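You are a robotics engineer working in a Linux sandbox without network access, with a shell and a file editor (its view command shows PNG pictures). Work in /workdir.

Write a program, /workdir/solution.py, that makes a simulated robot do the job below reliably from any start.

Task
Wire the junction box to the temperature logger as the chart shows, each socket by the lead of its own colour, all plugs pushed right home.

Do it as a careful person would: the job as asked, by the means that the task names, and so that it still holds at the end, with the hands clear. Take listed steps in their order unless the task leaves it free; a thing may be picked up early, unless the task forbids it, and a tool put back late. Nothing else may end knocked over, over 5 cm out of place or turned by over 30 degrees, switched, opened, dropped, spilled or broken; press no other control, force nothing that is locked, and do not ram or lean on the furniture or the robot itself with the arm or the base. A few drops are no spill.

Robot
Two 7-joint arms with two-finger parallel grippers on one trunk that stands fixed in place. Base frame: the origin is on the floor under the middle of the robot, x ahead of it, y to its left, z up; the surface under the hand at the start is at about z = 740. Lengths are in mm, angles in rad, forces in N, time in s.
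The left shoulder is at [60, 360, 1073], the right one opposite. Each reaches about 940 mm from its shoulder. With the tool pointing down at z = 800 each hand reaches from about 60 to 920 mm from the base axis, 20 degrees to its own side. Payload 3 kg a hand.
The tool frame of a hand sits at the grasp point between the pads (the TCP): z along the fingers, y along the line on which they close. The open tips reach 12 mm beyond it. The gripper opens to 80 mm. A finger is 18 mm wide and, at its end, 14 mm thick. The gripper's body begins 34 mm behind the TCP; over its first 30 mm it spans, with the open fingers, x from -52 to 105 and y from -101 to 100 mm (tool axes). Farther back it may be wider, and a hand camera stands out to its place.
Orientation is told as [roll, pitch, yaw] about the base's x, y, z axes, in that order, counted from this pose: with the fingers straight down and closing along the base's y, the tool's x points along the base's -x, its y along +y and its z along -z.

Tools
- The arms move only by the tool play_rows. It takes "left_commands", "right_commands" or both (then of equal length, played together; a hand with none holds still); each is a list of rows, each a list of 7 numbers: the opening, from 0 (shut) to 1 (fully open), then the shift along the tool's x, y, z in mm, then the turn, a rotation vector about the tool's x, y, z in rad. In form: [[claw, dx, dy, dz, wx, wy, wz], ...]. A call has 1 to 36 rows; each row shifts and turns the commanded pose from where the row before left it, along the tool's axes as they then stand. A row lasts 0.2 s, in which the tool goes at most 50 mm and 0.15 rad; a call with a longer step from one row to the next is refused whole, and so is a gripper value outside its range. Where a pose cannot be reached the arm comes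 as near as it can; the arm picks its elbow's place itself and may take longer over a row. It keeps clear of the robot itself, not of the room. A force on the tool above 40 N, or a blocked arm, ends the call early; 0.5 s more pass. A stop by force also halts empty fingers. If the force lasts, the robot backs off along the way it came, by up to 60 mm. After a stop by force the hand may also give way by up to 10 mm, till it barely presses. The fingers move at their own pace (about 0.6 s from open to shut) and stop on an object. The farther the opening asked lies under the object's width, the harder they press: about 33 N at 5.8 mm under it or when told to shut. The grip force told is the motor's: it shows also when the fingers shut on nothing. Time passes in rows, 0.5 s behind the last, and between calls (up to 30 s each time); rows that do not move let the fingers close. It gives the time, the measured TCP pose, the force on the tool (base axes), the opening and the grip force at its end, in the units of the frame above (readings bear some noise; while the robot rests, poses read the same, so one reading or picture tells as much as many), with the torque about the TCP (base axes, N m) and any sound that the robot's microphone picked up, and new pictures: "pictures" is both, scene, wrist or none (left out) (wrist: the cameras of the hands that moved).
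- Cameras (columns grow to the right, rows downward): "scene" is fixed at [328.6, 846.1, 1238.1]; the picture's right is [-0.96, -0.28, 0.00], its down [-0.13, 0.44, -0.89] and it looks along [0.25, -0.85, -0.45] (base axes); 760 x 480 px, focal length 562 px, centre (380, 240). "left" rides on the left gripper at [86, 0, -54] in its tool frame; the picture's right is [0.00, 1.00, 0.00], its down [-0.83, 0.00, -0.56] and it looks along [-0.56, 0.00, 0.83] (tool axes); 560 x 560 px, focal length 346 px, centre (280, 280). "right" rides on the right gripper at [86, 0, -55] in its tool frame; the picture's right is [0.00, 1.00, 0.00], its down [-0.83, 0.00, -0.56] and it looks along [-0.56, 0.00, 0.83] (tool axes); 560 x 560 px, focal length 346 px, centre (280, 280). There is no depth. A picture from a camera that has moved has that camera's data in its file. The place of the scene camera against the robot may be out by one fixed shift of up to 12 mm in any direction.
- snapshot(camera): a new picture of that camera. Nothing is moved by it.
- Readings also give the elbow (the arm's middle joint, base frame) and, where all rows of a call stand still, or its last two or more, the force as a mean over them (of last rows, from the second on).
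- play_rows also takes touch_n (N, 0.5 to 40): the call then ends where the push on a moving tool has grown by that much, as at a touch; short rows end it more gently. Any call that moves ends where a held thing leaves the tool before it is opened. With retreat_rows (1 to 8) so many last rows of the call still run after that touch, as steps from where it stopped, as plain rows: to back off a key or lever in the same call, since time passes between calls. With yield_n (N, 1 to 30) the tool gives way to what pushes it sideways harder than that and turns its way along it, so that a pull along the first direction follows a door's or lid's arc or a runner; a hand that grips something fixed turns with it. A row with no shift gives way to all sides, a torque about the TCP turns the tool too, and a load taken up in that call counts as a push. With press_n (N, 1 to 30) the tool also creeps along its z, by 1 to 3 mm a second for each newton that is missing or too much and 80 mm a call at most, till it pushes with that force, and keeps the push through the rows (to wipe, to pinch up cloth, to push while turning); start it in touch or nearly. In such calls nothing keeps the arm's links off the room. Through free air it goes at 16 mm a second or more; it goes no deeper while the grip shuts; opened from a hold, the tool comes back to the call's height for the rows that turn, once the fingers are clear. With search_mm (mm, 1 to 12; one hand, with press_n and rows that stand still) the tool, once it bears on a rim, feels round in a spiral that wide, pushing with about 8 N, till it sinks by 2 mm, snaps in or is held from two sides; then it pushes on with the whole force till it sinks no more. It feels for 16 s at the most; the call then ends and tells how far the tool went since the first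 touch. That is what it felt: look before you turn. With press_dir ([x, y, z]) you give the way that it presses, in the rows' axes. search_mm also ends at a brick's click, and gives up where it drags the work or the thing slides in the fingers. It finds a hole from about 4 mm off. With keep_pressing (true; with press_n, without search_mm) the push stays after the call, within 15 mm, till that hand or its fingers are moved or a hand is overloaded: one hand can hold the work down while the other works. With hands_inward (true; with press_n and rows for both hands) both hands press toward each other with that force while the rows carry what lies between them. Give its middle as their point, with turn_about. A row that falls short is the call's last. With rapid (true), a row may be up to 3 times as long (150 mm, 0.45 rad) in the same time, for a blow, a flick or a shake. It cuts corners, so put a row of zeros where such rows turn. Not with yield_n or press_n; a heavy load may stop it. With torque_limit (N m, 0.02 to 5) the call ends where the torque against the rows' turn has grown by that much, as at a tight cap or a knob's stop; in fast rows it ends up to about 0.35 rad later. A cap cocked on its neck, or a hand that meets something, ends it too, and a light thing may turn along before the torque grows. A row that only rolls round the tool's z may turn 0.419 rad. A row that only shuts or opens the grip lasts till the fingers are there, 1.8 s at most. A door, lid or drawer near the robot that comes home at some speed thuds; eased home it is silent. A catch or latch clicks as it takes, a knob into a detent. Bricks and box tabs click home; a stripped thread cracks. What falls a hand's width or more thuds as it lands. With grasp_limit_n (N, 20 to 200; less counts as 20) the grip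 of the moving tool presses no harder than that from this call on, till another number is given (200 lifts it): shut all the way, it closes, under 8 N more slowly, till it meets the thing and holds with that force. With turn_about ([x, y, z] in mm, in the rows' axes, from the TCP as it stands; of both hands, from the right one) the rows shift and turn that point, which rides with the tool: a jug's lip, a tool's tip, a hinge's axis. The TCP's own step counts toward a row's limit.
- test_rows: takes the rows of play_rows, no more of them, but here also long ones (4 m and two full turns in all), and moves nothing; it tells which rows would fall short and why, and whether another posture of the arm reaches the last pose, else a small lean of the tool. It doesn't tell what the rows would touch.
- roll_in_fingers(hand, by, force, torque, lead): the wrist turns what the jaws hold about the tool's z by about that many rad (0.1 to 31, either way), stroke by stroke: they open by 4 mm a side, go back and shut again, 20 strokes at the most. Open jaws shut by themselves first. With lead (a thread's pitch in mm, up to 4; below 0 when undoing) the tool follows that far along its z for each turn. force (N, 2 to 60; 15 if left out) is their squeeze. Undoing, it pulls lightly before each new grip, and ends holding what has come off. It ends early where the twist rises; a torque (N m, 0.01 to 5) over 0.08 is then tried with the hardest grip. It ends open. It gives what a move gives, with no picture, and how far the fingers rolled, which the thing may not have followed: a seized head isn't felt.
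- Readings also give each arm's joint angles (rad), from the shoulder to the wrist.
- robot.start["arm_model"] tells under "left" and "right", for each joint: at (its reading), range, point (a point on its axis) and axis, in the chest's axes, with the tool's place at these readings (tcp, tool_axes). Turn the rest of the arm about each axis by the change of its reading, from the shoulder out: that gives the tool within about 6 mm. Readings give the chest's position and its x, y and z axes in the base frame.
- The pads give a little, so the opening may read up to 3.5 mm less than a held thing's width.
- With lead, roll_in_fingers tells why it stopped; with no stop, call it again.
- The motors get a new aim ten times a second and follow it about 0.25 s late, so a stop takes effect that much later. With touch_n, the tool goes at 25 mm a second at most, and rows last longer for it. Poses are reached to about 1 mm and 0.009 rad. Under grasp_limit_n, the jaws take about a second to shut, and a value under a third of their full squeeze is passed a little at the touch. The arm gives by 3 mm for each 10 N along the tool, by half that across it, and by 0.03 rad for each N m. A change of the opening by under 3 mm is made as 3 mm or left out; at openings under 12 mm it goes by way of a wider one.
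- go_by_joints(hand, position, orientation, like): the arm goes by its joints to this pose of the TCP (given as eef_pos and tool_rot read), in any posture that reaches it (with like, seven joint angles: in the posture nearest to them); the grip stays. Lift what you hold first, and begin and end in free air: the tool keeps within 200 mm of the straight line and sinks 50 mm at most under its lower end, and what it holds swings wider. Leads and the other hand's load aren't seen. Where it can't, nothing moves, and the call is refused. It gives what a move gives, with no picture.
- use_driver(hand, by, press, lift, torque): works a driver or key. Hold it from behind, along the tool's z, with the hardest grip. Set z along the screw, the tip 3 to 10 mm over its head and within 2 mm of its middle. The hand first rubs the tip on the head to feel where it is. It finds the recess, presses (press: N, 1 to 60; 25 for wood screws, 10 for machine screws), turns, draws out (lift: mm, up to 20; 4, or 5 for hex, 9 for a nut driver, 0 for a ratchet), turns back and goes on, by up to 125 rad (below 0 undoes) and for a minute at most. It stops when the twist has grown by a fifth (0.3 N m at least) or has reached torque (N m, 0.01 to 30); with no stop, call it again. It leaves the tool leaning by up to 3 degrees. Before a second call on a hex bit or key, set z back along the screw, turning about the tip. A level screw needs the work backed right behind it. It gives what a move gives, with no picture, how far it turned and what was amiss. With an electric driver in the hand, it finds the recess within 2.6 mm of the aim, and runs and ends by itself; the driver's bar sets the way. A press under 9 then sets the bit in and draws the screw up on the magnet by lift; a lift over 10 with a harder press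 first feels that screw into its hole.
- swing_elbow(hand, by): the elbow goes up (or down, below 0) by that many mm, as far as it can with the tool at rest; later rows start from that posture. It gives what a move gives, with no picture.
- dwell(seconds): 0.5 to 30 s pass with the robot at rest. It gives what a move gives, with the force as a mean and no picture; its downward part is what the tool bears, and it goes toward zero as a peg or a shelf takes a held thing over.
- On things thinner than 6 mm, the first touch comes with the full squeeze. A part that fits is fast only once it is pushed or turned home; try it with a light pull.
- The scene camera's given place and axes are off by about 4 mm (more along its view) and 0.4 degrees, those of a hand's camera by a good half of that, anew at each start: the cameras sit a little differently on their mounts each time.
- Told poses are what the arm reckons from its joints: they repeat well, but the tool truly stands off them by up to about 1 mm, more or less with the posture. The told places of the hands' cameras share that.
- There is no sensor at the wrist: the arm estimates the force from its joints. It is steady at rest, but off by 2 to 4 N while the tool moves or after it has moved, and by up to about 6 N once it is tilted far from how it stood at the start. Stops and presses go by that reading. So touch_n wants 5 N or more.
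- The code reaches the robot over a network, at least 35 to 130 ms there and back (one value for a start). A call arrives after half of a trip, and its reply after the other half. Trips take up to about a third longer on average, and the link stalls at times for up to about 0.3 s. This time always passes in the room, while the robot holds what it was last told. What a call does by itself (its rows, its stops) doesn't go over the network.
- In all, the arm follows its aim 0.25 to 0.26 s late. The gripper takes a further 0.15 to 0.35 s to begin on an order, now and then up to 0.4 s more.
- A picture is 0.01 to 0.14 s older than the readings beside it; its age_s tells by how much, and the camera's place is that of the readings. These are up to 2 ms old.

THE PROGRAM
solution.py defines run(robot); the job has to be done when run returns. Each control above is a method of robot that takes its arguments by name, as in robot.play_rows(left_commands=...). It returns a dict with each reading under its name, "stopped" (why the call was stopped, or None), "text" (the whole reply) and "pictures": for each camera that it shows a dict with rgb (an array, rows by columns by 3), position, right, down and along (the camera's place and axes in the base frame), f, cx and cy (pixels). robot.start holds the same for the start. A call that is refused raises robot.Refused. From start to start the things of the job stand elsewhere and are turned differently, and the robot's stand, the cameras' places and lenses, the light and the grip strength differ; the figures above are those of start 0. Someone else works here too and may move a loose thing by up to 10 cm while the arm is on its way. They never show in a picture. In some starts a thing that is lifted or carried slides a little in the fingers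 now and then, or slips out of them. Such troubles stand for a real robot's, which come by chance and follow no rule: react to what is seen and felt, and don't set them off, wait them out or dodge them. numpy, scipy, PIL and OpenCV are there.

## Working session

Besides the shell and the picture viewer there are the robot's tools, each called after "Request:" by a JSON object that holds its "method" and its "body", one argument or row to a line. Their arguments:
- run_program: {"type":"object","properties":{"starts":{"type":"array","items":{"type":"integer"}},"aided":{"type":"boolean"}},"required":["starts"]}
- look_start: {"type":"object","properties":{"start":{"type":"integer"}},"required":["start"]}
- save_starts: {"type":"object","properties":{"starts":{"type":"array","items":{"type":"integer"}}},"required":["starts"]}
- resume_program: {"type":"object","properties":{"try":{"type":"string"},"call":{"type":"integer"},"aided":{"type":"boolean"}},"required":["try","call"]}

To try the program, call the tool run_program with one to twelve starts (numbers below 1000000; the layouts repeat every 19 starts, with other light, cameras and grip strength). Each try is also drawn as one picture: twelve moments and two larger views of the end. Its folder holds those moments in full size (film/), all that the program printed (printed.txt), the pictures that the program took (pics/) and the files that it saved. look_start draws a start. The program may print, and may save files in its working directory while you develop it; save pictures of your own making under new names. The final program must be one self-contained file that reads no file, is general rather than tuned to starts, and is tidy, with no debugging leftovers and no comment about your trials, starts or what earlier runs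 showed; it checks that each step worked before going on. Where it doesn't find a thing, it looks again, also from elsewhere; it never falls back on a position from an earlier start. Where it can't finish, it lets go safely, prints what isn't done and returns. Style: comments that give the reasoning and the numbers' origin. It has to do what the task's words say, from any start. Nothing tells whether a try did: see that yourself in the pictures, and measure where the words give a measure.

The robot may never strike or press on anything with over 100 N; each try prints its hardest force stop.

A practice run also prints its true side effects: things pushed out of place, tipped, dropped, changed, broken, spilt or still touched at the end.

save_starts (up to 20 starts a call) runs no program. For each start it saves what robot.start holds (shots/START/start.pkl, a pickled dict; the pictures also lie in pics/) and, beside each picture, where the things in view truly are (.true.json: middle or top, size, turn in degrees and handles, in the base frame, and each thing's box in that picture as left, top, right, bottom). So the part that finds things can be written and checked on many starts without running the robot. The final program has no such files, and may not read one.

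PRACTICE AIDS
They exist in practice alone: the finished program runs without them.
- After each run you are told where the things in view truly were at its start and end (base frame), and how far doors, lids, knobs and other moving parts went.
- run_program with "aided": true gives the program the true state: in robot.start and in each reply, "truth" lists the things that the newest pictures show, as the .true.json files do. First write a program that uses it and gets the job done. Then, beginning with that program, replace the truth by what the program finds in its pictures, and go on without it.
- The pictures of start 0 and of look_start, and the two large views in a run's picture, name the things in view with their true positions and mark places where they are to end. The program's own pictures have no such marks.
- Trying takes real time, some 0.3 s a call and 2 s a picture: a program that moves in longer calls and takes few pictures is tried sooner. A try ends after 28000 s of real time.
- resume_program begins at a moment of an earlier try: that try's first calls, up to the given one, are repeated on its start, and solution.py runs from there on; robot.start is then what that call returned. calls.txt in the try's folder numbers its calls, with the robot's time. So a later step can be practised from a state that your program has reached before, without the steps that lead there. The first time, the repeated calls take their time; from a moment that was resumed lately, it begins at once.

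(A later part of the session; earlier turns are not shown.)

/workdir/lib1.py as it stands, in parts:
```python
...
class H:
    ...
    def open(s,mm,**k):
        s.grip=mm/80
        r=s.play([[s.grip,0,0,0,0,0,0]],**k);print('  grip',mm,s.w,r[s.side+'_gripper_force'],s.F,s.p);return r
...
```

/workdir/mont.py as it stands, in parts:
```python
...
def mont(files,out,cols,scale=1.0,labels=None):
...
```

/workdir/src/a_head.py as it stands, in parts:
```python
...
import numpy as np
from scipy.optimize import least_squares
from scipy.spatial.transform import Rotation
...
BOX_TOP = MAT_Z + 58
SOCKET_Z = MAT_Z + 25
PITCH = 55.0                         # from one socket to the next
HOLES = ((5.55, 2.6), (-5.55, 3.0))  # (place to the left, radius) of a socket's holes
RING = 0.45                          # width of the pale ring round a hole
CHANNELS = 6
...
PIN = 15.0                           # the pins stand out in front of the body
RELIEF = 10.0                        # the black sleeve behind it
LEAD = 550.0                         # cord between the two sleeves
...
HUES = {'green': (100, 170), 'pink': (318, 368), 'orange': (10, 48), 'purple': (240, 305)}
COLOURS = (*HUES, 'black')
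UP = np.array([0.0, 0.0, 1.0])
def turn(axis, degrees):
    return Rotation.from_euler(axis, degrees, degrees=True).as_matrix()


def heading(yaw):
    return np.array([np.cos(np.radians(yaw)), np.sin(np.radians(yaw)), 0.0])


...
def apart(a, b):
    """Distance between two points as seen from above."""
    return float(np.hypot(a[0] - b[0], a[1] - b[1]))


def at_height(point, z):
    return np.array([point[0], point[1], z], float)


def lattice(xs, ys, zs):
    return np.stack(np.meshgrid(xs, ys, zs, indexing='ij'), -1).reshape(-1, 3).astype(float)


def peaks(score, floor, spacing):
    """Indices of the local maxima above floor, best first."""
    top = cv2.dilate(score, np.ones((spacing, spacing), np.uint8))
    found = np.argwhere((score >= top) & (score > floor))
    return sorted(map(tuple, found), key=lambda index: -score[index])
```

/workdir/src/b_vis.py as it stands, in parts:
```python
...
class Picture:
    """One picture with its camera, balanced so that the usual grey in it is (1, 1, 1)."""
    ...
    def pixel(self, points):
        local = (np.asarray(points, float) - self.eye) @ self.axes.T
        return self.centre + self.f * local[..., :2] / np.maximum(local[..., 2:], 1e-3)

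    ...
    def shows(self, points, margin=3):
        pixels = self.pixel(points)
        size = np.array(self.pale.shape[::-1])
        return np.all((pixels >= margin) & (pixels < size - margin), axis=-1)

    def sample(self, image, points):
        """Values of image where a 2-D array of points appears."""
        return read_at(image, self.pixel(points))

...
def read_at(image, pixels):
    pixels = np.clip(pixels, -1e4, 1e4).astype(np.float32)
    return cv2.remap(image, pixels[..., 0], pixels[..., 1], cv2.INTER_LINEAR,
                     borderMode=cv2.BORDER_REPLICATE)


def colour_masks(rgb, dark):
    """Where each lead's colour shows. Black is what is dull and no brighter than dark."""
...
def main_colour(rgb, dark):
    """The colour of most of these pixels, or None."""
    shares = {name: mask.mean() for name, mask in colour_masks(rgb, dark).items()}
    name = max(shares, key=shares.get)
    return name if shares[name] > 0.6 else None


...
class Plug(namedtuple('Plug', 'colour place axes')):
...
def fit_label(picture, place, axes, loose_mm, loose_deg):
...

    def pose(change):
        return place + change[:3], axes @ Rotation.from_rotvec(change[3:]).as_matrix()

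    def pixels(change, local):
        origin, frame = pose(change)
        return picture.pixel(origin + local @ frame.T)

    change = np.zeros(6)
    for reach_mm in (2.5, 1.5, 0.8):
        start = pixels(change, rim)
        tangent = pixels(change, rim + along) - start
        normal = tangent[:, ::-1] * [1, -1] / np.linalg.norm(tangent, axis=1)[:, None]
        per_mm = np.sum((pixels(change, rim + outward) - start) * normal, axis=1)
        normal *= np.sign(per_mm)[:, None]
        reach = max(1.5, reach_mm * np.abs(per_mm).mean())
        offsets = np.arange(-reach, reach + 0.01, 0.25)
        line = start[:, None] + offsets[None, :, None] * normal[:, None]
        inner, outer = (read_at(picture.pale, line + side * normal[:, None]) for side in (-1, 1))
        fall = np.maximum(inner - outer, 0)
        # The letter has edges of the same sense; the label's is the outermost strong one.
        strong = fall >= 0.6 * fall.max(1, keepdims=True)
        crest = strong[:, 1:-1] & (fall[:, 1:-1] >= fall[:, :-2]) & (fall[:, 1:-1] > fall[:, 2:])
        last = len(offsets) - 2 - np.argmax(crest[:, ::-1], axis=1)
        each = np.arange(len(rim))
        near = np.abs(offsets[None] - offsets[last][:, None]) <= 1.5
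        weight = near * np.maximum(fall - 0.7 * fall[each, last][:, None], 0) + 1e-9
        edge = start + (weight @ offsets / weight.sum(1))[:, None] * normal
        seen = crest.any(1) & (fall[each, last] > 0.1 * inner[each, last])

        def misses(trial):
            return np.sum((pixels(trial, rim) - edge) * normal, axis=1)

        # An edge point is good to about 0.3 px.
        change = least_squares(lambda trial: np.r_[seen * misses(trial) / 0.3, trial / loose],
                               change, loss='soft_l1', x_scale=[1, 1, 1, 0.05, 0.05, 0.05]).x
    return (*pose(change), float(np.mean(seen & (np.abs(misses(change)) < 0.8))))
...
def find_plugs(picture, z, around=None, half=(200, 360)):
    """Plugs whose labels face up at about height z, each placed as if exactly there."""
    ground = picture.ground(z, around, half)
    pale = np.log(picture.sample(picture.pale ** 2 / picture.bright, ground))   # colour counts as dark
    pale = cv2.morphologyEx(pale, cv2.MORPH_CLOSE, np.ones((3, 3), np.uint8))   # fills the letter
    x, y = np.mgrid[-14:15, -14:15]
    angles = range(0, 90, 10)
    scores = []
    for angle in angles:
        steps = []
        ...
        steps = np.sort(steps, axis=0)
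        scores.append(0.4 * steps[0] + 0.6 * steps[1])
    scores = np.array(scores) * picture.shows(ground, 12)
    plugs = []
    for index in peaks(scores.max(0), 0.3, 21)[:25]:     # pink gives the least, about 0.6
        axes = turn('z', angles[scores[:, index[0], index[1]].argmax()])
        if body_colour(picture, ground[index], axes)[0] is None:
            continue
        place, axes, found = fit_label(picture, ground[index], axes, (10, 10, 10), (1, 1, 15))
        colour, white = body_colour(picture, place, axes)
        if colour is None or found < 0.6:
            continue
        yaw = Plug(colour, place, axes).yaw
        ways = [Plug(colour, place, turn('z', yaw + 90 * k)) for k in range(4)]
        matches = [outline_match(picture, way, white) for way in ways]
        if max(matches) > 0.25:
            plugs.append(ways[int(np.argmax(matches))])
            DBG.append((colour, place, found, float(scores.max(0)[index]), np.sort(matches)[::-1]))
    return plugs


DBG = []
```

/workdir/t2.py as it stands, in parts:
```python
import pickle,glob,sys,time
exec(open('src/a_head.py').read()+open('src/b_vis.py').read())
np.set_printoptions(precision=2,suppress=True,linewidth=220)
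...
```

```bash
cd /workdir; python3 - <<'EOF'
s=open('src/b_vis.py').read()
s=s.replace("""    change = np.zeros(6)
    for reach_mm""","""    light = picture.pale ** 2.2      # the lens blurs light, not picture values
    change = np.zeros(6)
    for reach_mm""").replace("read_at(picture.pale, line + side","read_at(light, line + side").replace("> 0.1 * inner[each, last])","> 0.2 * inner[each, last])")
s=s.replace("(10, 10, 10), (1, 1, 15))","10, (5, 5, 15))")
s=s.replace("""        yaw = Plug(colour, place, axes).yaw
        ways = [Plug(colour, place, turn('z', yaw + 90 * k)) for k in range(4)]
""","""        ways = [Plug(colour, place, axes @ turn('z', 90 * k)) for k in range(4)]
""").replace('''"""Plugs whose labels face up at about height z, each placed as if exactly there."""''','''"""Plugs whose labels face up at about height z."""''')
open('src/b_vis.py','w').write(s)
EOF
cat > src/c_sock.py <<'EOF'


# ---------------------------------------------------------------- sockets

# What is seen at a socket's place: a free socket of this colour ('white' on the logger),
# or a plug of this colour that would be right home if the socket were there.
Sighting = namedtuple('Sighting', 'place colour plugged')


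def find_sockets(picture):
    """Free sockets that face the robot, from a picture of a whole box."""
    ground = picture.ground(SOCKET_Z)
    bright = np.log(picture.bright)

    def levels(spots):
        return np.array([picture.sample(bright, ground + [0, y, z]) for y, z in spots])

    # The plate is 36 x 22. Its holes hardly show on the black one, which is told from the box.
    holes = levels([(y, 0) for y, _ in HOLES])
    plate = levels([(0, 0), (12, 0), (-12, 0), (6, 6.5), (-6, 6.5), (6, -6.5), (-6, -6.5)])
    rim = levels([(15, 0), (-15, 0), (0, 7.5), (0, -7.5)])
    around = levels([(21.5, 0), (-21.5, 0), (10, -15), (-10, -15), (21.5, 13), (-21.5, 13)])
    holed = np.minimum(plate.min(0) - holes.max(0), 0.6) + 0.2 * (plate.mean(0) - holes.mean(0))
    black = around.min(0) - np.maximum(plate.max(0), rim.max(0))
    visible = picture.shows(ground, 25)
    sightings = []
    for score, floor in ((holed, 0.15), (black, 0.2)):
        for index in peaks((score * visible).astype(np.float32), floor, 15)[:30]:
            near = tuple(slice(max(i - 4, 0), i + 5) for i in index)
            weight = np.maximum(score[near] - 0.6 * score[index], 0)
            place = np.tensordot(weight, ground[near], 2) / weight.sum()
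            paint = picture.sample(picture.rgb, place + lattice([0], (-14, -12, 12, 14), (-5, 0, 5))[None])
            colour = main_colour(paint, 0.75 * np.exp(around.min(0)[index])) or 'white'
            if (colour == 'black') == (score is black):
                sightings.append(Sighting(place, colour, False))
    return sightings


def find_holes(picture, socket, yaw):
    """The pixels of a socket's two holes in a close picture, or None.

    The socket may be 7 mm off the guess. A hole and its ring may be darker or paler than
    the plate, so each is found as the spot where the two shapes explain most of the picture.
    """
    step = 0.2
    sideways, upward = np.arange(-90, 91) * step, np.arange(-65, 66) * step
    left = heading(yaw + 90)
    points = socket + sideways[None, :, None] * left + upward[:, None, None] * UP
    patch = np.log(picture.sample(picture.bright, points)).astype(float)
    u, v = np.mgrid[-25:26, -25:26] * step
    out = np.hypot(u, v)
    explained, shares = [], []
    for side, radius in HOLES:
        window = out < radius + 1.8
        shapes = [np.ones_like(u), u, v] + [np.tanh((r - out) / 0.45) for r in (radius, radius + RING)]
        kernels = np.zeros((5, *u.shape))
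        kernels[:, window] = np.linalg.qr(np.array(shapes)[:, window].T)[0].T
        parts = np.array([cv2.filter2D(patch, -1, kernel) ** 2 for kernel in kernels])
        spread = cv2.filter2D(patch ** 2, -1, window.astype(float)) - parts[:3].sum(0)
        shift = -round(side / step)
        explained.append(np.roll(parts[3:].sum(0), shift, axis=1))
        shares.append(explained[-1] / np.roll(spread + 1e-3, shift, axis=1))
    both = np.minimum(*(cv2.dilate(share, np.ones((3, 3))) for share in shares))
    both *= (np.abs(upward) < 7)[:, None] & (np.abs(sideways) < 7)[None]
    row, column = np.unravel_index(both.argmax(), both.shape)
    DBG.append(both.max())
    if both.max() < 0.45:
        return None
    centres = []
    for (side, _), energy in zip(HOLES, explained):
        near = energy[row - 4:row + 5, column - 4:column + 5]
        i, j = np.add(np.unravel_index(near.argmax(), near.shape), (row - 4, column - 4))
        up, along = (0.5 * (a - c) / min(a - 2 * b + c, -1e-9)     # top of a parabola
                     for a, b, c in (energy[i - 1:i + 2, j], energy[i, j - 1:j + 2]))
        centres.append(points[i, j] + step * ((round(side / step) + along) * left + up * UP))
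    return picture.pixel(centres)


def triangulate(views, guess, yaw):
    """The socket's middle from (picture, hole pixels) pairs, and the worst miss in pixels."""
    holes = np.array([side * heading(yaw + 90) for side, _ in HOLES])

    def misses(place):
        return np.ravel([picture.pixel(place + holes) - seen for picture, seen in views])

    # Holes are found to about 0.15 px; the guess is good to about 3 mm.
    place = least_squares(lambda p: np.r_[misses(p) / 0.15, (p - guess) / 3], guess).x
    return place, float(np.abs(misses(place)).max())


class Row:
    """The sockets of one box, counted from the robot's left."""

    def __init__(self, name, colours):
        self.name = name
        self.colours = list(colours)      # None stands for a colour that is not yet known
        self.first = None
        self.yaw = 0.0                    # the way a plug goes in
        self.plugs = {}                   # index: (colour, how far it stands out)

    def socket(self, index):
        return self.first - index * PITCH * heading(self.yaw + 90)

    @property
    def middle(self):
        return self.socket((len(self.colours) - 1) / 2)

    def standoff(self, points):
        """How far points lie in front of the box's face."""
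        return (self.first - points) @ heading(self.yaw)

    def covers(self, points, margin):
        """Which points lie over the box. It is 90 deep and ends 40 beyond the last socket."""
        beside = np.abs((points - self.middle) @ heading(self.yaw + 90))
        half = PITCH * (len(self.colours) - 1) / 2 + 40
        return (beside < half + margin) & (np.abs(self.standoff(points) + 45) < 45 + margin)

    def suits(self, index, sighting):
        if sighting.plugged:
            return self.first is not None
        if self.colours[index] is None:
            return sighting.colour != 'white'
        return sighting.colour == self.colours[index]

    def update(self, sightings):
        """Place the row anew if every one of its sockets is among the sightings.

        Asking for all of them is what keeps the count right when the box has been moved.
        """
        count = len(self.colours)
        best = None
        for a in sightings:
            for b in sightings:
                span = a.place - b.place
                length = np.linalg.norm(span)
                if abs(length / (PITCH * (count - 1)) - 1) > 0.04 or span[1] < 0.8 * length:
                    continue
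                chain = []
                for index in range(count):
                    offsets = np.array([s.place for s in sightings]) - a.place + span * index / (count - 1)
                    sideways = np.abs(offsets @ span) / length
                    away = np.linalg.norm(offsets, axis=1)
                    # A plug that is only partly in stands out by up to the length of its pins.
                    chain += [s for _, _, s in sorted(zip(away, range(len(away)), sightings))
                              if self.suits(index, s) and apart(s.place, a.place - span * index / (count - 1)) < PIN + 3
                              and sideways[_] < 4][:1]
                if len(chain) == count:
                    best = chain
        if best is None:
            return False
        return True
EOF
cat > t3.py <<'EOF'
import pickle,glob,sys,time
exec(open('src/a_head.py').read()+open('src/b_vis.py').read()+open('src/c_sock.py').read())
np.set_printoptions(precision=2,suppress=True,linewidth=220)
def truesock(c):
    out=[]
    for t in c['truth']:
        if t['name'] in('junction box','temperature logger'):
            n=5 if 'junc' in t['name'] else 6;yaw=t['yaw']+90
            for k in range(n):
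                p=np.array(t['centre'])+turn('z',yaw)@[-45,((n-1)/2-k)*55,0];p[2]=775
                out.append((p,['green','pink','orange','purple','black'][k] if n==5 else 'white',yaw))
    return out
if __name__=='__main__':
  for f in sorted(glob.glob('runs/005_*/survey*.pkl')):
    c=pickle.load(open(f,'rb'));pic=Picture(c);t0=time.time()
    ss=find_sockets(pic);dt=time.time()-t0
    T=[t for t in truesock(c) if (t[1]=='white')==('right' in f)]
    e=[];used=set()
    for p,col,yaw in T:
        m=[i for i,s in enumerate(ss) if apart(s.place,p)<9 and s.colour==col]
        if not m: print(f,'MISS',col,[(s.colour) for s in ss if apart(s.place,p)<9]);continue
        e.append((ss[m[0]].place-p)[:2]);used.add(m[0])
    e=np.array(e);print(f[9:],e.mean(0),'res x',e[:,0]-e[:,0].mean(),'y',e[:,1]-e[:,1].mean(),'false',len(ss)-len(used))
  print(dt)
EOF
python3 t3.py
```

```text
/workdir/t3.py:23: RuntimeWarning: Mean of empty slice.
  e=np.array(e);print(f[9:],e.mean(0),'res x',e[:,0]-e[:,0].mean(),'y',e[:,1]-e[:,1].mean(),'false',len(ss)-len(used))
numpy/_core/_methods.py:144: RuntimeWarning: invalid value encountered in scalar divide
  ret = ret.dtype.type(ret / rcount)
Traceback (most recent call last):
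  File "/workdir/t3.py", line 23, in <module>
    e=np.array(e);print(f[9:],e.mean(0),'res x',e[:,0]-e[:,0].mean(),'y',e[:,1]-e[:,1].mean(),'false',len(ss)-len(used))
                                                ~^^^^^
IndexError: too many indices for array: array is 1-dimensional, but 2 were indexed
```

```bash
cd /workdir; python3 - <<'EOF'
import pickle
c=pickle.load(open('runs/005_start0/survey_left.pkl','rb'));print([t for t in c['truth'] if 'plug' not in t['name'] and 'lead' not in t['name']], len(c['truth']))
print([t['name'] for t in c['truth']])
EOF
```

```text
[{'name': 'temperature logger', 'centre': [739.0, -117.0, 779.0], 'size': [355.0, 90.0, 58.0], 'yaw': -90.0, 'tilt': 0, 'foot_top_z': [750.0, 808.0]}] 16
['green probe lead', 'green probe plug', 'green probe plug', 'pink probe lead', 'pink probe plug', 'pink probe plug', 'orange probe lead', 'orange probe plug', 'orange probe plug', 'purple probe lead', 'purple probe plug', 'purple probe plug', 'black probe lead', 'black probe plug', 'black probe plug', 'temperature logger']
```

```bash
cd /workdir; python3 - <<'EOF'
s=open('t3.py').read()
a=s.index('def truesock');b=s.index("if __name__")
s=s[:a]+'''def truesock(c):
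    out=[]
    for t in c['truth']:
        if t['name'] in('junction box','temperature logger'):
            yaw=t['yaw']+90;ce=np.array(t['centre'])
            if 'junc' not in t['name']: ce=ce+turn('z',yaw)@[0,382.5,0]
            for n,dy in ((5,0),(6,-382.5)):
              for k in range(n):
                p=ce+turn('z',yaw)@[-45,dy+((n-1)/2-k)*55,0];p[2]=775
                out.append((p,['green','pink','orange','purple','black'][k] if n==5 else 'white',yaw))
            return out
'''+s[b:]
open('t3.py','w').write(s)
EOF
python3 t3.py
```

```text
start0/survey_left.pkl [ 4.24 -0.62] res x [ 1.09  0.46 -0.   -0.69 -0.85] y [-0.11 -0.15 -0.06  0.06  0.26] false 26
start0/survey_right.pkl [2.3  0.51] res x [ 1.85  1.02  0.23 -0.26 -1.03 -1.8 ] y [ 2.41  1.31  0.23 -0.59 -1.37 -2.  ] false 24
start1/survey_left.pkl [ 5.47 -0.66] res x [ 0.34  0.22  0.08 -0.2  -0.43] y [ 1.13  0.68 -0.19 -0.66 -0.96] false 26
start1/survey_right.pkl [ 4.84 -0.96] res x [ 1.3   0.67  0.22 -0.26 -0.74 -1.2 ] y [ 2.79  1.55  0.48 -0.62 -1.66 -2.54] false 24
start10/survey_left.pkl [ 0.78 -0.05] res x [-0.25 -0.41  0.03  0.06  0.57] y [-0.27 -0.25 -0.12  0.06  0.58] false 26
start10/survey_right.pkl [0.95 0.35] res x [ 0.63  0.23  0.06 -0.04 -0.35 -0.53] y [-0.6  -0.38 -0.21  0.04  0.43  0.72] false 23
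start11/survey_left.pkl [4.58 0.89] res x [ 0.35  0.15  0.06 -0.18 -0.38] y [ 0.87  0.31 -0.01 -0.59 -0.58] false 26
start11/survey_right.pkl [0.48 0.35] res x [-0.11 -0.22 -0.02  0.1   0.08  0.17] y [-0.23 -0.07  0.04  0.12  0.04  0.1 ] false 23
start12/survey_left.pkl [-0.31  3.27] res x [-0.   -0.02 -0.01 -0.06  0.1 ] y [ 2.16  1.1   0.1  -1.07 -2.3 ] false 26
start12/survey_right.pkl [ 1.21 -4.07] res x [-0.09 -0.07 -0.01 -0.01  0.05  0.12] y [ 1.62  1.02  0.6  -0.15 -1.02 -2.07] false 22
start2/survey_left.pkl [-4.74 -3.19] res x [ 0.6   0.28 -0.13 -0.46 -0.29] y [-1.54 -0.6   0.01  0.74  1.39] false 26
start2/survey_right.pkl [-3.09  0.67] res x [ 0.88  0.29  0.18 -0.03 -0.51 -0.81] y [-1.87 -1.43 -0.46  0.26  1.24  2.26] false 23
start3/survey_left.pkl [-0.65  3.34] res x [-0.38 -0.22  0.03  0.17  0.4 ] y [-1.31 -0.74 -0.2   0.65  1.59] false 26
start3/survey_right.pkl [2.75 0.53] res x [-0.27 -0.22 -0.14  0.03  0.23  0.37] y [ 1.45  0.83  0.2  -0.21 -0.85 -1.42] false 24
start5/survey_left.pkl [ 0.92 -1.18] res x [ 0.54  0.3  -0.02 -0.31 -0.5 ] y [-0.17  0.08  0.08 -0.11  0.12] false 26
start5/survey_right.pkl [-0.19  2.94] res x [ 0.75  0.29  0.2  -0.13 -0.49 -0.61] y [-1.9  -1.16 -0.32  0.36  1.19  1.81] false 24
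start6/survey_left.pkl [ 3.5  -0.18] res x [-0.56 -0.42  0.02  0.15  0.81] y [ 1.58  0.91  0.16 -0.77 -1.88] false 26
start6/survey_right.pkl [1.89 0.41] res x [-0.03 -0.11 -0.03  0.04 -0.01  0.14] y [ 2.69  1.57  0.44 -0.62 -1.58 -2.5 ] false 24
start7/survey_left.pkl [1.35 1.7 ] res x [-0.49 -0.3  -0.02  0.15  0.66] y [-1.35 -0.4   0.1   0.55  1.1 ] false 26
start7/survey_right.pkl [3.39 1.18] res x [-0.33 -0.27 -0.16 -0.02  0.22  0.56] y [ 1.42  0.81  0.21 -0.27 -0.72 -1.45] false 24
start8/survey_left.pkl [-2.67 -0.14] res x [ 0.55  0.18  0.03 -0.37 -0.39] y [-0.59 -0.38 -0.06  0.26  0.77] false 26
start8/survey_right.pkl [1.16 1.03] res x [ 0.02 -0.1   0.03 -0.01 -0.02  0.08] y [ 2.92  1.83  0.59 -0.53 -1.67 -3.13] false 23
start9/survey_left.pkl [2.45 1.69] res x [-0.43 -0.25  0.02  0.15  0.5 ] y [ 0.22  0.07  0.08 -0.16 -0.21] false 26
start9/survey_right.pkl [0.01 1.03] res x [ 0.23  0.06  0.03 -0.04 -0.11 -0.17] y [ 0.42  0.26  0.06 -0.1  -0.18 -0.46] false 24
0.5418801307678223
```

```bash
cd /workdir; cat > t4.py <<'EOF'
from t3 import *
for d in sorted(glob.glob('runs/005_*')):
  for side,hv,col in (('right','hover_black','black'),('left','hover_pink','pink')):
    c=pickle.load(open(f'{d}/survey_{side}.pkl','rb'));pic=Picture(c);ss=find_sockets(pic)
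    T=[t for t in truesock(c) if (t[1]=='white')==('right'==side)]
    P=np.array([[s.place for s in ss if apart(s.place,p)<10 and s.colour==k][0] for p,k,_ in T])
    sc=-np.polyfit(range(len(P)),P[:,1],1)[0]/55
    dz=(pic.eye[2]-775)*(1-1/sc)
    c2=pickle.load(open(f'{d}/{hv}.pkl','rb'));p2=Picture(c2)
    q=[q for q in find_plugs(p2,763,c2['p'],(40,40)) if q.colour==col][0]
    print(d[9:],side,'f',c['f'],'scale %.3f dz_row %.1f dz_label %.1f'%(sc,dz,q.place[2]-763),end=' | ')
    for nm in (('near_ch6',) if side=='right' else ('near_black','near_pink')):
        c3=pickle.load(open(f'{d}/{nm}.pkl','rb'));p3=Picture(c3)
        t=min(T,key=lambda t:abs(t[0][1]-c3['p'][1]));DBG.clear()
        h=find_holes(p3,t[0],t[2])
        if h is None: print(nm,'NONE',DBG,end=' ');continue
        s,m=triangulate([(p3,h)],t[0],t[2]);print(nm[5:],'%.2f'%DBG[0],s-t[0],'%.2f'%m,end=' ')
    print()
EOF
python3 t4.py
```

```text
start0 right f 345.6 scale 1.016 dz_row 3.7 dz_label 3.7 | ch6 0.94 [-0.69 -0.25  2.8 ] 0.20 
start0 left f 345.6 scale 0.998 dz_row -0.4 dz_label -0.4 | black 0.84 [ 4.41 -0.81 -1.13] 0.11 pink 0.91 [ 5.23 -0.8  -0.85] 0.08 
start1 right f 345.6 scale 1.019 dz_row 4.5 dz_label 3.6 | ch6 0.93 [ 0.08 -1.72  3.43] 0.14 
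start1 left f 345.6 scale 1.010 dz_row 2.3 dz_label 2.3 | black 0.89 [ 3.31 -0.6   1.62] 0.04 pink 0.90 [ 3.72 -0.56  1.89] 0.04 
start10 right f 345.6 scale 0.995 dz_row -1.1 dz_label -1.8 | ch6 0.92 [ 1.69 -1.22 -1.61] 0.13 
start10 left f 345.6 scale 0.996 dz_row -0.9 dz_label -0.2 | black 0.83 [ 1.98 -0.21 -0.96] 0.04 pink 0.91 [ 1.38  0.21 -0.82] 0.07 
start11 right f 345.6 scale 0.999 dz_row -0.2 dz_label 1.1 | ch6 0.90 [1.52 0.16 0.18] 0.06 
start11 left f 345.6 scale 1.007 dz_row 1.6 dz_label 1.7 | black 0.87 [3.55 0.48 1.53] 0.04 pink 0.92 [3.77 0.78 1.43] 0.04 
start12 right f 345.6 scale 1.013 dz_row 3.1 dz_label 3.8 | ch6 0.90 [-0.43 -3.16  2.99] 0.03 
start12 left f 345.6 scale 1.020 dz_row 4.7 dz_label 3.2 | black 0.83 [-2.67  3.7   3.15] 0.06 pink 0.93 [-3.3   3.96  3.61] 0.08 
start2 right f 345.6 scale 0.985 dz_row -3.7 dz_label -3.7 | ch6 0.92 [-0.66  0.04 -4.04] 0.13 
start2 left f 345.6 scale 0.987 dz_row -3.2 dz_label -2.0 | black 0.89 [-1.53 -2.99 -3.77] 0.05 pink 0.91 [-0.75 -3.27 -3.32] 0.02 
start3 right f 345.6 scale 1.010 dz_row 2.4 dz_label 1.8 | ch6 0.93 [0.78 0.41 1.85] 0.04 
start3 left f 345.6 scale 0.987 dz_row -3.1 dz_label -2.7 | black 0.78 [ 2.03  2.66 -2.75] 0.05 pink 0.89 [ 1.7   2.47 -2.59] 0.05 
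start5 right f 345.6 scale 0.986 dz_row -3.3 dz_label -3.5 | ch6 0.91 [ 2.11  3.41 -3.48] 0.10 
start5 left f 345.6 scale 0.999 dz_row -0.2 dz_label 0.7 | black 0.84 [ 1.42 -0.73 -0.37] 0.02 pink 0.86 [ 2.43 -0.36 -0.42] 0.05 
start6 right f 345.6 scale 1.019 dz_row 4.4 dz_label 4.5 | ch6 0.92 [-0.47 -0.68  4.55] 0.09 
start6 left f 345.6 scale 1.016 dz_row 3.6 dz_label 3.0 | black 0.86 [1.11 0.54 2.84] 0.05 pink 0.94 [0.62 0.91 2.84] 0.11 
start7 right f 345.6 scale 1.010 dz_row 2.4 dz_label 2.7 | ch6 0.93 [2.6  0.65 2.51] 0.02 
start7 left f 345.6 scale 0.989 dz_row -2.5 dz_label -2.8 | black 0.85 [ 3.41  1.74 -2.58] 0.07 pink 0.91 [ 2.93  2.49 -2.36] 0.09 
start8 right f 345.6 scale 1.022 dz_row 5.0 dz_label 5.4 | ch6 0.92 [-2.16  0.31  4.73] 0.09 
start8 left f 345.6 scale 0.994 dz_row -1.4 dz_label -0.7 | black 0.87 [-0.24 -1.03 -1.5 ] 0.08 pink 0.94 [-0.19 -0.52 -1.63] 0.02 
start9 right f 345.6 scale 1.003 dz_row 0.7 dz_label 1.2 | ch6 0.91 [0.62 1.16 0.62] 0.05 
start9 left f 345.6 scale 1.002 dz_row 0.5 dz_label 0.8 | black 0.69 [2.95 1.69 0.32] 0.04 pink 0.91 [2.52 1.69 0.58] 0.10 
```

```bash
cd /workdir; python3 - <<'EOF'
s=open('src/c_sock.py').read()
a=s.index("    def update(self, sightings):")
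s=s[:a]+'''    def chain(self, sightings, start, end):
        """A sighting for each socket of a row between these two points, or None."""
        step = (end - start) / (len(self.colours) - 1)
        across = np.cross(UP, step / np.linalg.norm(step))
        chain = []
        for index in range(len(self.colours)):
            fitting = []
            for sighting in sightings:
                offset = sighting.place - start - index * step
                depth = offset @ across
                # A plug that is only partly in stands out by up to the length of its pins.
                if (np.linalg.norm(offset - depth * across) < 3.5 and self.suits(index, sighting)
                        and abs(depth) < (DEPTH + 3 if sighting.plugged else 6)):
                    fitting.append(sighting)
            if not fitting:
                return None
            chain.append(min(fitting, key=lambda sighting: not sighting.plugged))
        return chain

    def update(self, sightings):
        """Place the row anew if every one of its sockets is among the sightings.

        Asking for all of them is what keeps the count right when the box has been moved.
        """
        count = len(self.colours)
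        fits = []
        for start in sightings:
            for end in sightings:
                span = start.place - end.place
                length = np.linalg.norm(span)
                # A camera that sits 6 mm off its told height sees the row 3 % off its length.
                if abs(length / (PITCH * (count - 1)) - 1) > 0.04 or span[1] < 0.8 * length:
                    continue
                chain = self.chain(sightings, start.place, end.place)
                if chain and (None not in self.colours or len({s.colour for s in chain}) == count):
                    fits.append((*self.face(chain), chain))
        if not fits:
            return False
        _, self.first, self.yaw, chain = min(fits, key=lambda fit: fit[0])
        self.colours = [known or seen.colour for known, seen in zip(self.colours, chain)]
        self.plugs = {index: (seen.colour, float(self.standoff(seen.place)))
                      for index, seen in enumerate(chain) if seen.plugged}
        return True

    @staticmethod
    def face(chain):
        """Misfit, first socket and yaw of the straight row through a chain of sightings."""
        places = np.array([sighting.place for sighting in chain])
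        free = np.array([not sighting.plugged for sighting in chain])
        index = np.arange(len(chain))

        def misfit(line):
            first, step = line[:2], line[2:]
            offsets = places[:, :2] - first - index[:, None] * step
            depth = offsets @ [-step[1], step[0]] / np.linalg.norm(step)
            # A plug may stand out but cannot be in too deep, so standing out costs little.
            depth = np.where(free | (depth > 0), depth, 0.7 * np.tanh(depth))
            return np.r_[depth, offsets @ step / np.linalg.norm(step)]

        steps = np.median(np.diff(places[:, :2], axis=0), axis=0)
        fit = least_squares(misfit, np.r_[np.median(places[:, :2] - index[:, None] * steps, axis=0), steps])
        yaw = np.degrees(np.arctan2(fit.x[3], fit.x[2])) + 90
        middle = at_height(fit.x[:2] + index.mean() * fit.x[2:], SOCKET_Z)
        return fit.cost, middle + index.mean() * PITCH * heading(yaw + 90), float(yaw)


# ---------------------------------------------------------------- the chart

def read_chart(picture, behind):
    """Which channel (from 0) each colour's line ends at, or None if the chart isn't clear.

    The chart stands behind the boxes, at about the point given. It has a column of coloured
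    bars; from each a line of its colour runs to the right, to one of the channels' boxes.
    These are level with the bars, CH 1 at the top, and go on one row lower. The hand's
    camera shows it all upside down, its rows level.
    """
    columns, rows = np.meshgrid(*map(np.arange, picture.pale.shape[::-1]))
    rays = picture.ray(np.stack([columns, rows], -1))
    points = picture.eye + rays * ((behind[0] - picture.eye[0]) / np.maximum(rays[..., :1], 0.05))
    sheet = (points[..., 2] > BOX_TOP + 10) & (np.abs(points[..., 1] - behind[1]) < 230)
    if not sheet.any():
        return None
    masks = colour_masks(picture.rgb, 0.5 * np.percentile(picture.bright[sheet], 70))

    bars = {}
    for colour in HUES:
        solid = cv2.morphologyEx((masks[colour] & sheet).astype(np.uint8), cv2.MORPH_CLOSE, np.ones((1, 15)))
        solid = cv2.morphologyEx(solid, cv2.MORPH_OPEN, np.ones((11, 35)))       # drops the line
        _, _, stats, _ = cv2.connectedComponentsWithStats(solid)
        bars[colour] = [box for box in stats[1:] if 3 < box[2] / box[3] < 8]
    # Purple and pink are found nowhere else up there; they tell where the column is.
    sure = [max(bars[colour], key=lambda box: box[4]) for colour in ('purple', 'pink') if bars[colour]]
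    if not sure:
        return None
    left, _, width, height, _ = np.mean(sure, axis=0)
    column = slice(max(int(left + 0.05 * width), 0), int(left + 0.6 * width))
    middle = np.mean([box[1] + box[3] / 2 for box in sure])
    near = np.abs(np.arange(len(sheet)) - middle) < 6 * height
    levels = []
    for colour in COLOURS:
        cover = np.convolve(masks[colour][:, column].mean(1) * near, np.ones(int(height) | 1), 'same')
        if cover.max() < 0.5 * height:
            return None
        levels.append(np.flatnonzero(cover > 0.9 * cover.max()).mean())
    levels = np.sort(levels)[::-1]
    levels = np.polyval(np.polyfit(range(len(levels)), levels, 2), range(CHANNELS))
    if not np.all(np.abs(np.diff(levels) / height + 1.2) < 0.3):
        return None

    # The lines end about 1.2 bar widths from the bars, level for the last quarter of that.
    strip = slice(max(int(left - 1.08 * width), 0), max(int(left - 0.92 * width), 1))
    channels = {}
    for colour in COLOURS:
        cover = [masks[colour][max(int(level - height / 3), 0):int(level + height / 3) + 1, strip].any(0).mean()
                 for level in levels]
        if sorted(cover)[-1] < 0.8 or sorted(cover)[-2] > 0.4:
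            return None
        channels[colour] = int(np.argmax(cover))
    return channels if len(set(channels.values())) == len(COLOURS) else None
'''
open('src/c_sock.py','w').write(s)
s=open('src/a_head.py').read()
s=s.replace("RELIEF = 10.0 ","DEPTH = 13.5                         # and go this far into a socket\nRELIEF = 10.0 ")
open('src/a_head.py','w').write(s)
EOF
cat > t5.py <<'EOF'
from t3 import *
for d in sorted(glob.glob('runs/005_*')):
    out=[]
    for side,row in (('right',Row('logger',['white']*6)),('left',Row('junction',[None]*5))):
        c=pickle.load(open(f'{d}/survey_{side}.pkl','rb'));pic=Picture(c);t0=time.time();ss=find_sockets(pic)
        ok=row.update(ss);T=[t for t in truesock(c) if (t[1]=='white')==('right'==side)]
        other=Row('x',[None]*5 if side=='right' else ['white']*6).update(ss)
        out.append(f"{ok} {other} {(row.first-T[0][0])[:2]} {row.yaw-T[0][2]:.2f} {''.join(k[:2] for k in row.colours)} {time.time()-t0:.1f}")
    c=pickle.load(open(f'{d}/chart.pkl','rb'));pic=Picture(c)
    print(d[9:],*out,read_chart(pic,row.middle+[170,-200,0]))
EOF
python3 t5.py
```

```text
start0 True False [4.05 0.49] -0.73 whwhwhwhwhwh 0.8 True False [ 5.24 -0.62] -0.52 grpiorpubl 0.7 {'green': 1, 'pink': 0, 'orange': 3, 'purple': 2, 'black': 5}
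start1 True False [ 6.05 -0.96] -0.50 whwhwhwhwhwh 0.9 True False [ 5.86 -0.66] -0.20 grpiorpubl 1.0 {'green': 1, 'pink': 0, 'orange': 3, 'purple': 2, 'black': 5}
start10 True False [1.5  0.35] -0.23 whwhwhwhwhwh 0.6 True False [ 0.36 -0.05] 0.22 grpiorpubl 0.6 None
start11 True False [0.31 0.35] 0.07 whwhwhwhwhwh 1.2 True False [4.93 0.89] -0.18 grpiorpubl 0.8 {'green': 1, 'pink': 0, 'orange': 3, 'purple': 2, 'black': 5}
start12 True False [ 1.11 -4.07] 0.04 whwhwhwhwhwh 0.6 True False [-0.34  3.27] 0.02 grpiorpubl 0.6 {'green': 1, 'pink': 0, 'orange': 3, 'purple': 2, 'black': 5}
start2 True False [-2.32  0.68] -0.32 whwhwhwhwhwh 0.6 True False [-4.25 -3.18] -0.25 grpiorpubl 0.6 {'green': 1, 'pink': 0, 'orange': 3, 'purple': 2, 'black': 5}
start3 True False [2.42 0.53] 0.14 whwhwhwhwhwh 0.6 True False [-1.05  3.34] 0.21 grpiorpubl 0.6 {'green': 1, 'pink': 0, 'orange': 3, 'purple': 2, 'black': 5}
start5 True False [0.46 2.95] -0.27 whwhwhwhwhwh 0.6 True False [ 1.46 -1.17] -0.28 grpiorpubl 0.6 {'green': 1, 'pink': 0, 'orange': 3, 'purple': 2, 'black': 5}
start6 True False [1.8  0.41] 0.04 whwhwhwhwhwh 0.6 True False [ 2.85 -0.19] 0.34 grpiorpubl 0.7 {'green': 1, 'pink': 0, 'orange': 3, 'purple': 2, 'black': 5}
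start7 True False [2.96 1.18] 0.18 whwhwhwhwhwh 0.6 True False [0.79 1.7 ] 0.29 grpiorpubl 0.6 {'green': 1, 'pink': 0, 'orange': 3, 'purple': 2, 'black': 5}
start8 True False [1.12 1.03] 0.01 whwhwhwhwhwh 0.6 True False [-2.18 -0.15] -0.25 grpiorpubl 0.6 {'green': 1, 'pink': 0, 'orange': 3, 'purple': 2, 'black': 5}
start9 True False [0.19 1.03] -0.08 whwhwhwhwhwh 0.6 True False [1.99 1.69] 0.24 grpiorpubl 0.6 {'green': 1, 'pink': 0, 'orange': 3, 'purple': 2, 'black': 5}
```

```bash
cd /workdir; python3 - <<'EOF'
import pickle,glob,mont
from PIL import Image
fs=sorted(glob.glob('runs/005_*/chart.pkl'))
mont.mont([Image.fromarray(pickle.load(open(f,'rb'))['rgb']) for f in fs],'v/a.png',4,0.7,[f[9:16] for f in fs])
EOF
```

```text
(no output)
```

View /workdir/v/a.png

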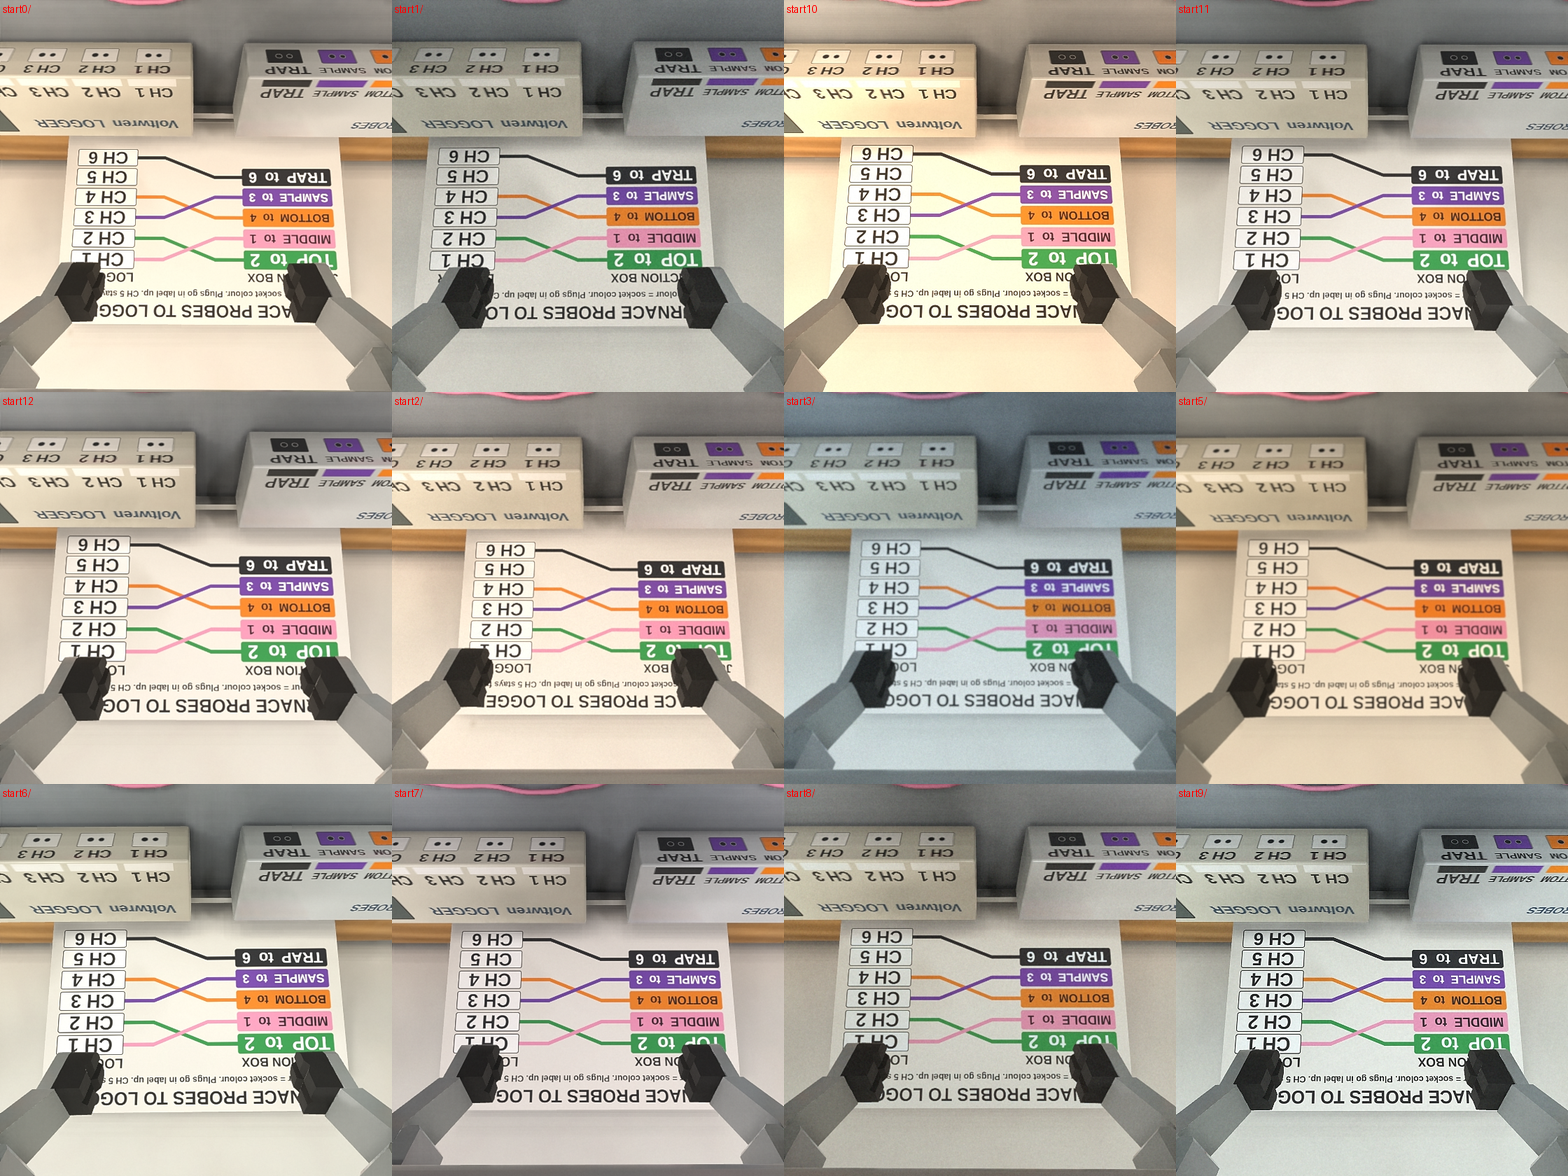

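```bash
cd /workdir; python3 - <<'EOF'
s=open('src/c_sock.py').read()
a=s.index("    masks = colour_masks(picture.rgb, 0.5 * np.percentile")
s=s[:a]+'''    rgb = picture.rgb / np.percentile(picture.rgb[sheet], 70, axis=0)     # the paper is 1
    masks = colour_masks(rgb, 0.5)

    # Purple and pink are found nowhere else up there; their bars tell where the column is.
    bars = []
    for colour in ('purple', 'pink'):
        solid = cv2.morphologyEx((masks[colour] & sheet).astype(np.uint8), cv2.MORPH_CLOSE, np.ones((1, 15)))
        solid = cv2.morphologyEx(solid, cv2.MORPH_OPEN, np.ones((11, 35)))       # drops the line
        boxes = cv2.connectedComponentsWithStats(solid)[2][1:]
        bars += sorted((box for box in boxes if 3 < box[2] / box[3] < 8), key=lambda box: box[4])[-1:]
    if not bars:
        return None
    left, top, width, height, _ = np.mean(bars, axis=0)
    if left < 1.2 * width:
        return None
    column = slice(int(left + 0.05 * width), int(left + 0.6 * width))
    near = np.abs(np.arange(len(sheet)) - top - height / 2) < 6 * height
    levels, inks = [], []
    for colour in COLOURS:
        mask = masks[colour][:, column] & near[:, None]
        cover = np.convolve(mask.mean(1), np.ones(int(height) | 1), 'same')
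        if cover.max() < 0.45 * height:
            return None
        levels.append(np.flatnonzero(cover > 0.9 * cover.max()).mean())
        mask[np.abs(np.arange(len(sheet)) - levels[-1]) > height / 2] = False
        inks.append(1 - np.median(rgb[:, column][mask], axis=0))
    levels = np.polyval(np.polyfit(range(len(levels)), sorted(levels, reverse=True), 2), range(CHANNELS))
    if not (np.all(np.abs(np.diff(levels) / height + 1.2) < 0.3) and height < levels[-1]):
        return None

    # The lines end 1.2 bar widths from the bars and are level for the last quarter of that.
    # Blur thins a line's ink but keeps its tint, so tints are compared as directions.
    profile = rgb[:, int(left - 1.08 * width):int(left - 0.92 * width)].mean(1)
    lines = []
    for level in levels:
        band = profile[int(level - height / 2):int(level + height / 2) + 1]
        lines.append(1 - band[band.sum(1).argmin()] / np.median(band, axis=0))
    lines, inks = np.array(lines), np.array(inks)
    strength = np.linalg.norm(lines, axis=1)
    likeness = inks @ lines.T / np.outer(np.linalg.norm(inks, axis=1), np.maximum(strength, 0.15))
    channels = linear_sum_assignment(likeness, maximize=True)[1]
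    DBG.append((likeness[range(len(COLOURS)), channels], strength))
    if likeness[range(len(COLOURS)), channels].min() < 0.9 or np.delete(strength, channels).max() > 0.12:
        return None
    return {colour: int(channel) for colour, channel in zip(COLOURS, channels)}
'''
open('src/c_sock.py','w').write(s)
s=open('src/a_head.py').read()
s=s.replace("import least_squares","import least_squares, linear_sum_assignment")
open('src/a_head.py','w').write(s)
EOF
cat > t6.py <<'EOF'
from t3 import *
for f in sorted(glob.glob('runs/005_*/chart.pkl'))+glob.glob('runs/004*/chart.pkl'):
    c=pickle.load(open(f,'rb'));pic=Picture(c);DBG.clear()
    print(f[9:17],read_chart(pic,truesock(c)[2][0]+[170,-200,0]),*(DBG[0] if DBG else []))
EOF
python3 t6.py
```

```text
Traceback (most recent call last):
  File "/workdir/t6.py", line 4, in <module>
    print(f[9:17],read_chart(pic,truesock(c)[2][0]+[170,-200,0]),*(DBG[0] if DBG else []))
                                 ~~~~~~~~~~~^^^
TypeError: 'NoneType' object is not subscriptable
```

```bash
cd /workdir; sed -i "s/truesock(c)\[2\]\[0\]+\[170,-200,0\]/(c['p']+[230,0,0] if '005' in f else np.array([877,75,0]))/" t6.py; python3 t6.py
```

```text
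start0/c {'green': 1, 'pink': 0, 'orange': 3, 'purple': 2, 'black': 5} [1.   0.98 1.   1.   1.  ] [0.35 0.99 0.89 0.83 0.01 1.36]
start1/c {'green': 1, 'pink': 0, 'orange': 3, 'purple': 2, 'black': 5} [1.   0.97 0.99 0.99 1.  ] [0.37 1.02 0.93 0.84 0.02 1.34]
start10/ {'green': 1, 'pink': 0, 'orange': 3, 'purple': 2, 'black': 5} [1.   0.97 1.   0.99 1.  ] [0.36 0.97 0.82 0.83 0.01 1.27]
start11/ {'green': 1, 'pink': 0, 'orange': 3, 'purple': 2, 'black': 5} [1.   0.99 1.   1.   1.  ] [0.36 0.97 0.88 0.84 0.02 1.29]
start12/ {'green': 1, 'pink': 0, 'orange': 3, 'purple': 2, 'black': 5} [1.   0.99 1.   1.   1.  ] [0.36 0.99 0.9  0.85 0.03 1.31]
start2/c {'green': 1, 'pink': 0, 'orange': 3, 'purple': 2, 'black': 5} [1.   0.99 1.   1.   1.  ] [0.37 0.99 0.9  0.84 0.02 1.37]
start3/c {'green': 1, 'pink': 0, 'orange': 3, 'purple': 2, 'black': 5} [1.   0.99 1.   1.   1.  ] [0.36 0.97 0.88 0.78 0.02 1.24]
start5/c None
start6/c {'green': 1, 'pink': 0, 'orange': 3, 'purple': 2, 'black': 5} [1.   0.96 1.   1.   1.  ] [0.37 1.   0.89 0.83 0.01 1.24]
start7/c {'green': 1, 'pink': 0, 'orange': 3, 'purple': 2, 'black': 5} [1.   0.96 1.   1.   1.  ] [0.37 1.01 0.89 0.84 0.01 1.33]
start8/c {'green': 1, 'pink': 0, 'orange': 3, 'purple': 2, 'black': 5} [1.   0.96 0.99 0.99 1.  ] [0.37 1.01 0.89 0.84 0.02 1.32]
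start9/c {'green': 1, 'pink': 0, 'orange': 3, 'purple': 2, 'black': 5} [1.   0.93 0.98 0.98 1.  ] [0.43 1.08 1.08 0.87 0.03 1.48]
start15/ {'green': 1, 'pink': 0, 'orange': 3, 'purple': 2, 'black': 5} [1.   0.97 1.   0.99 1.  ] [0.38 1.01 0.92 0.84 0.03 1.32]
```

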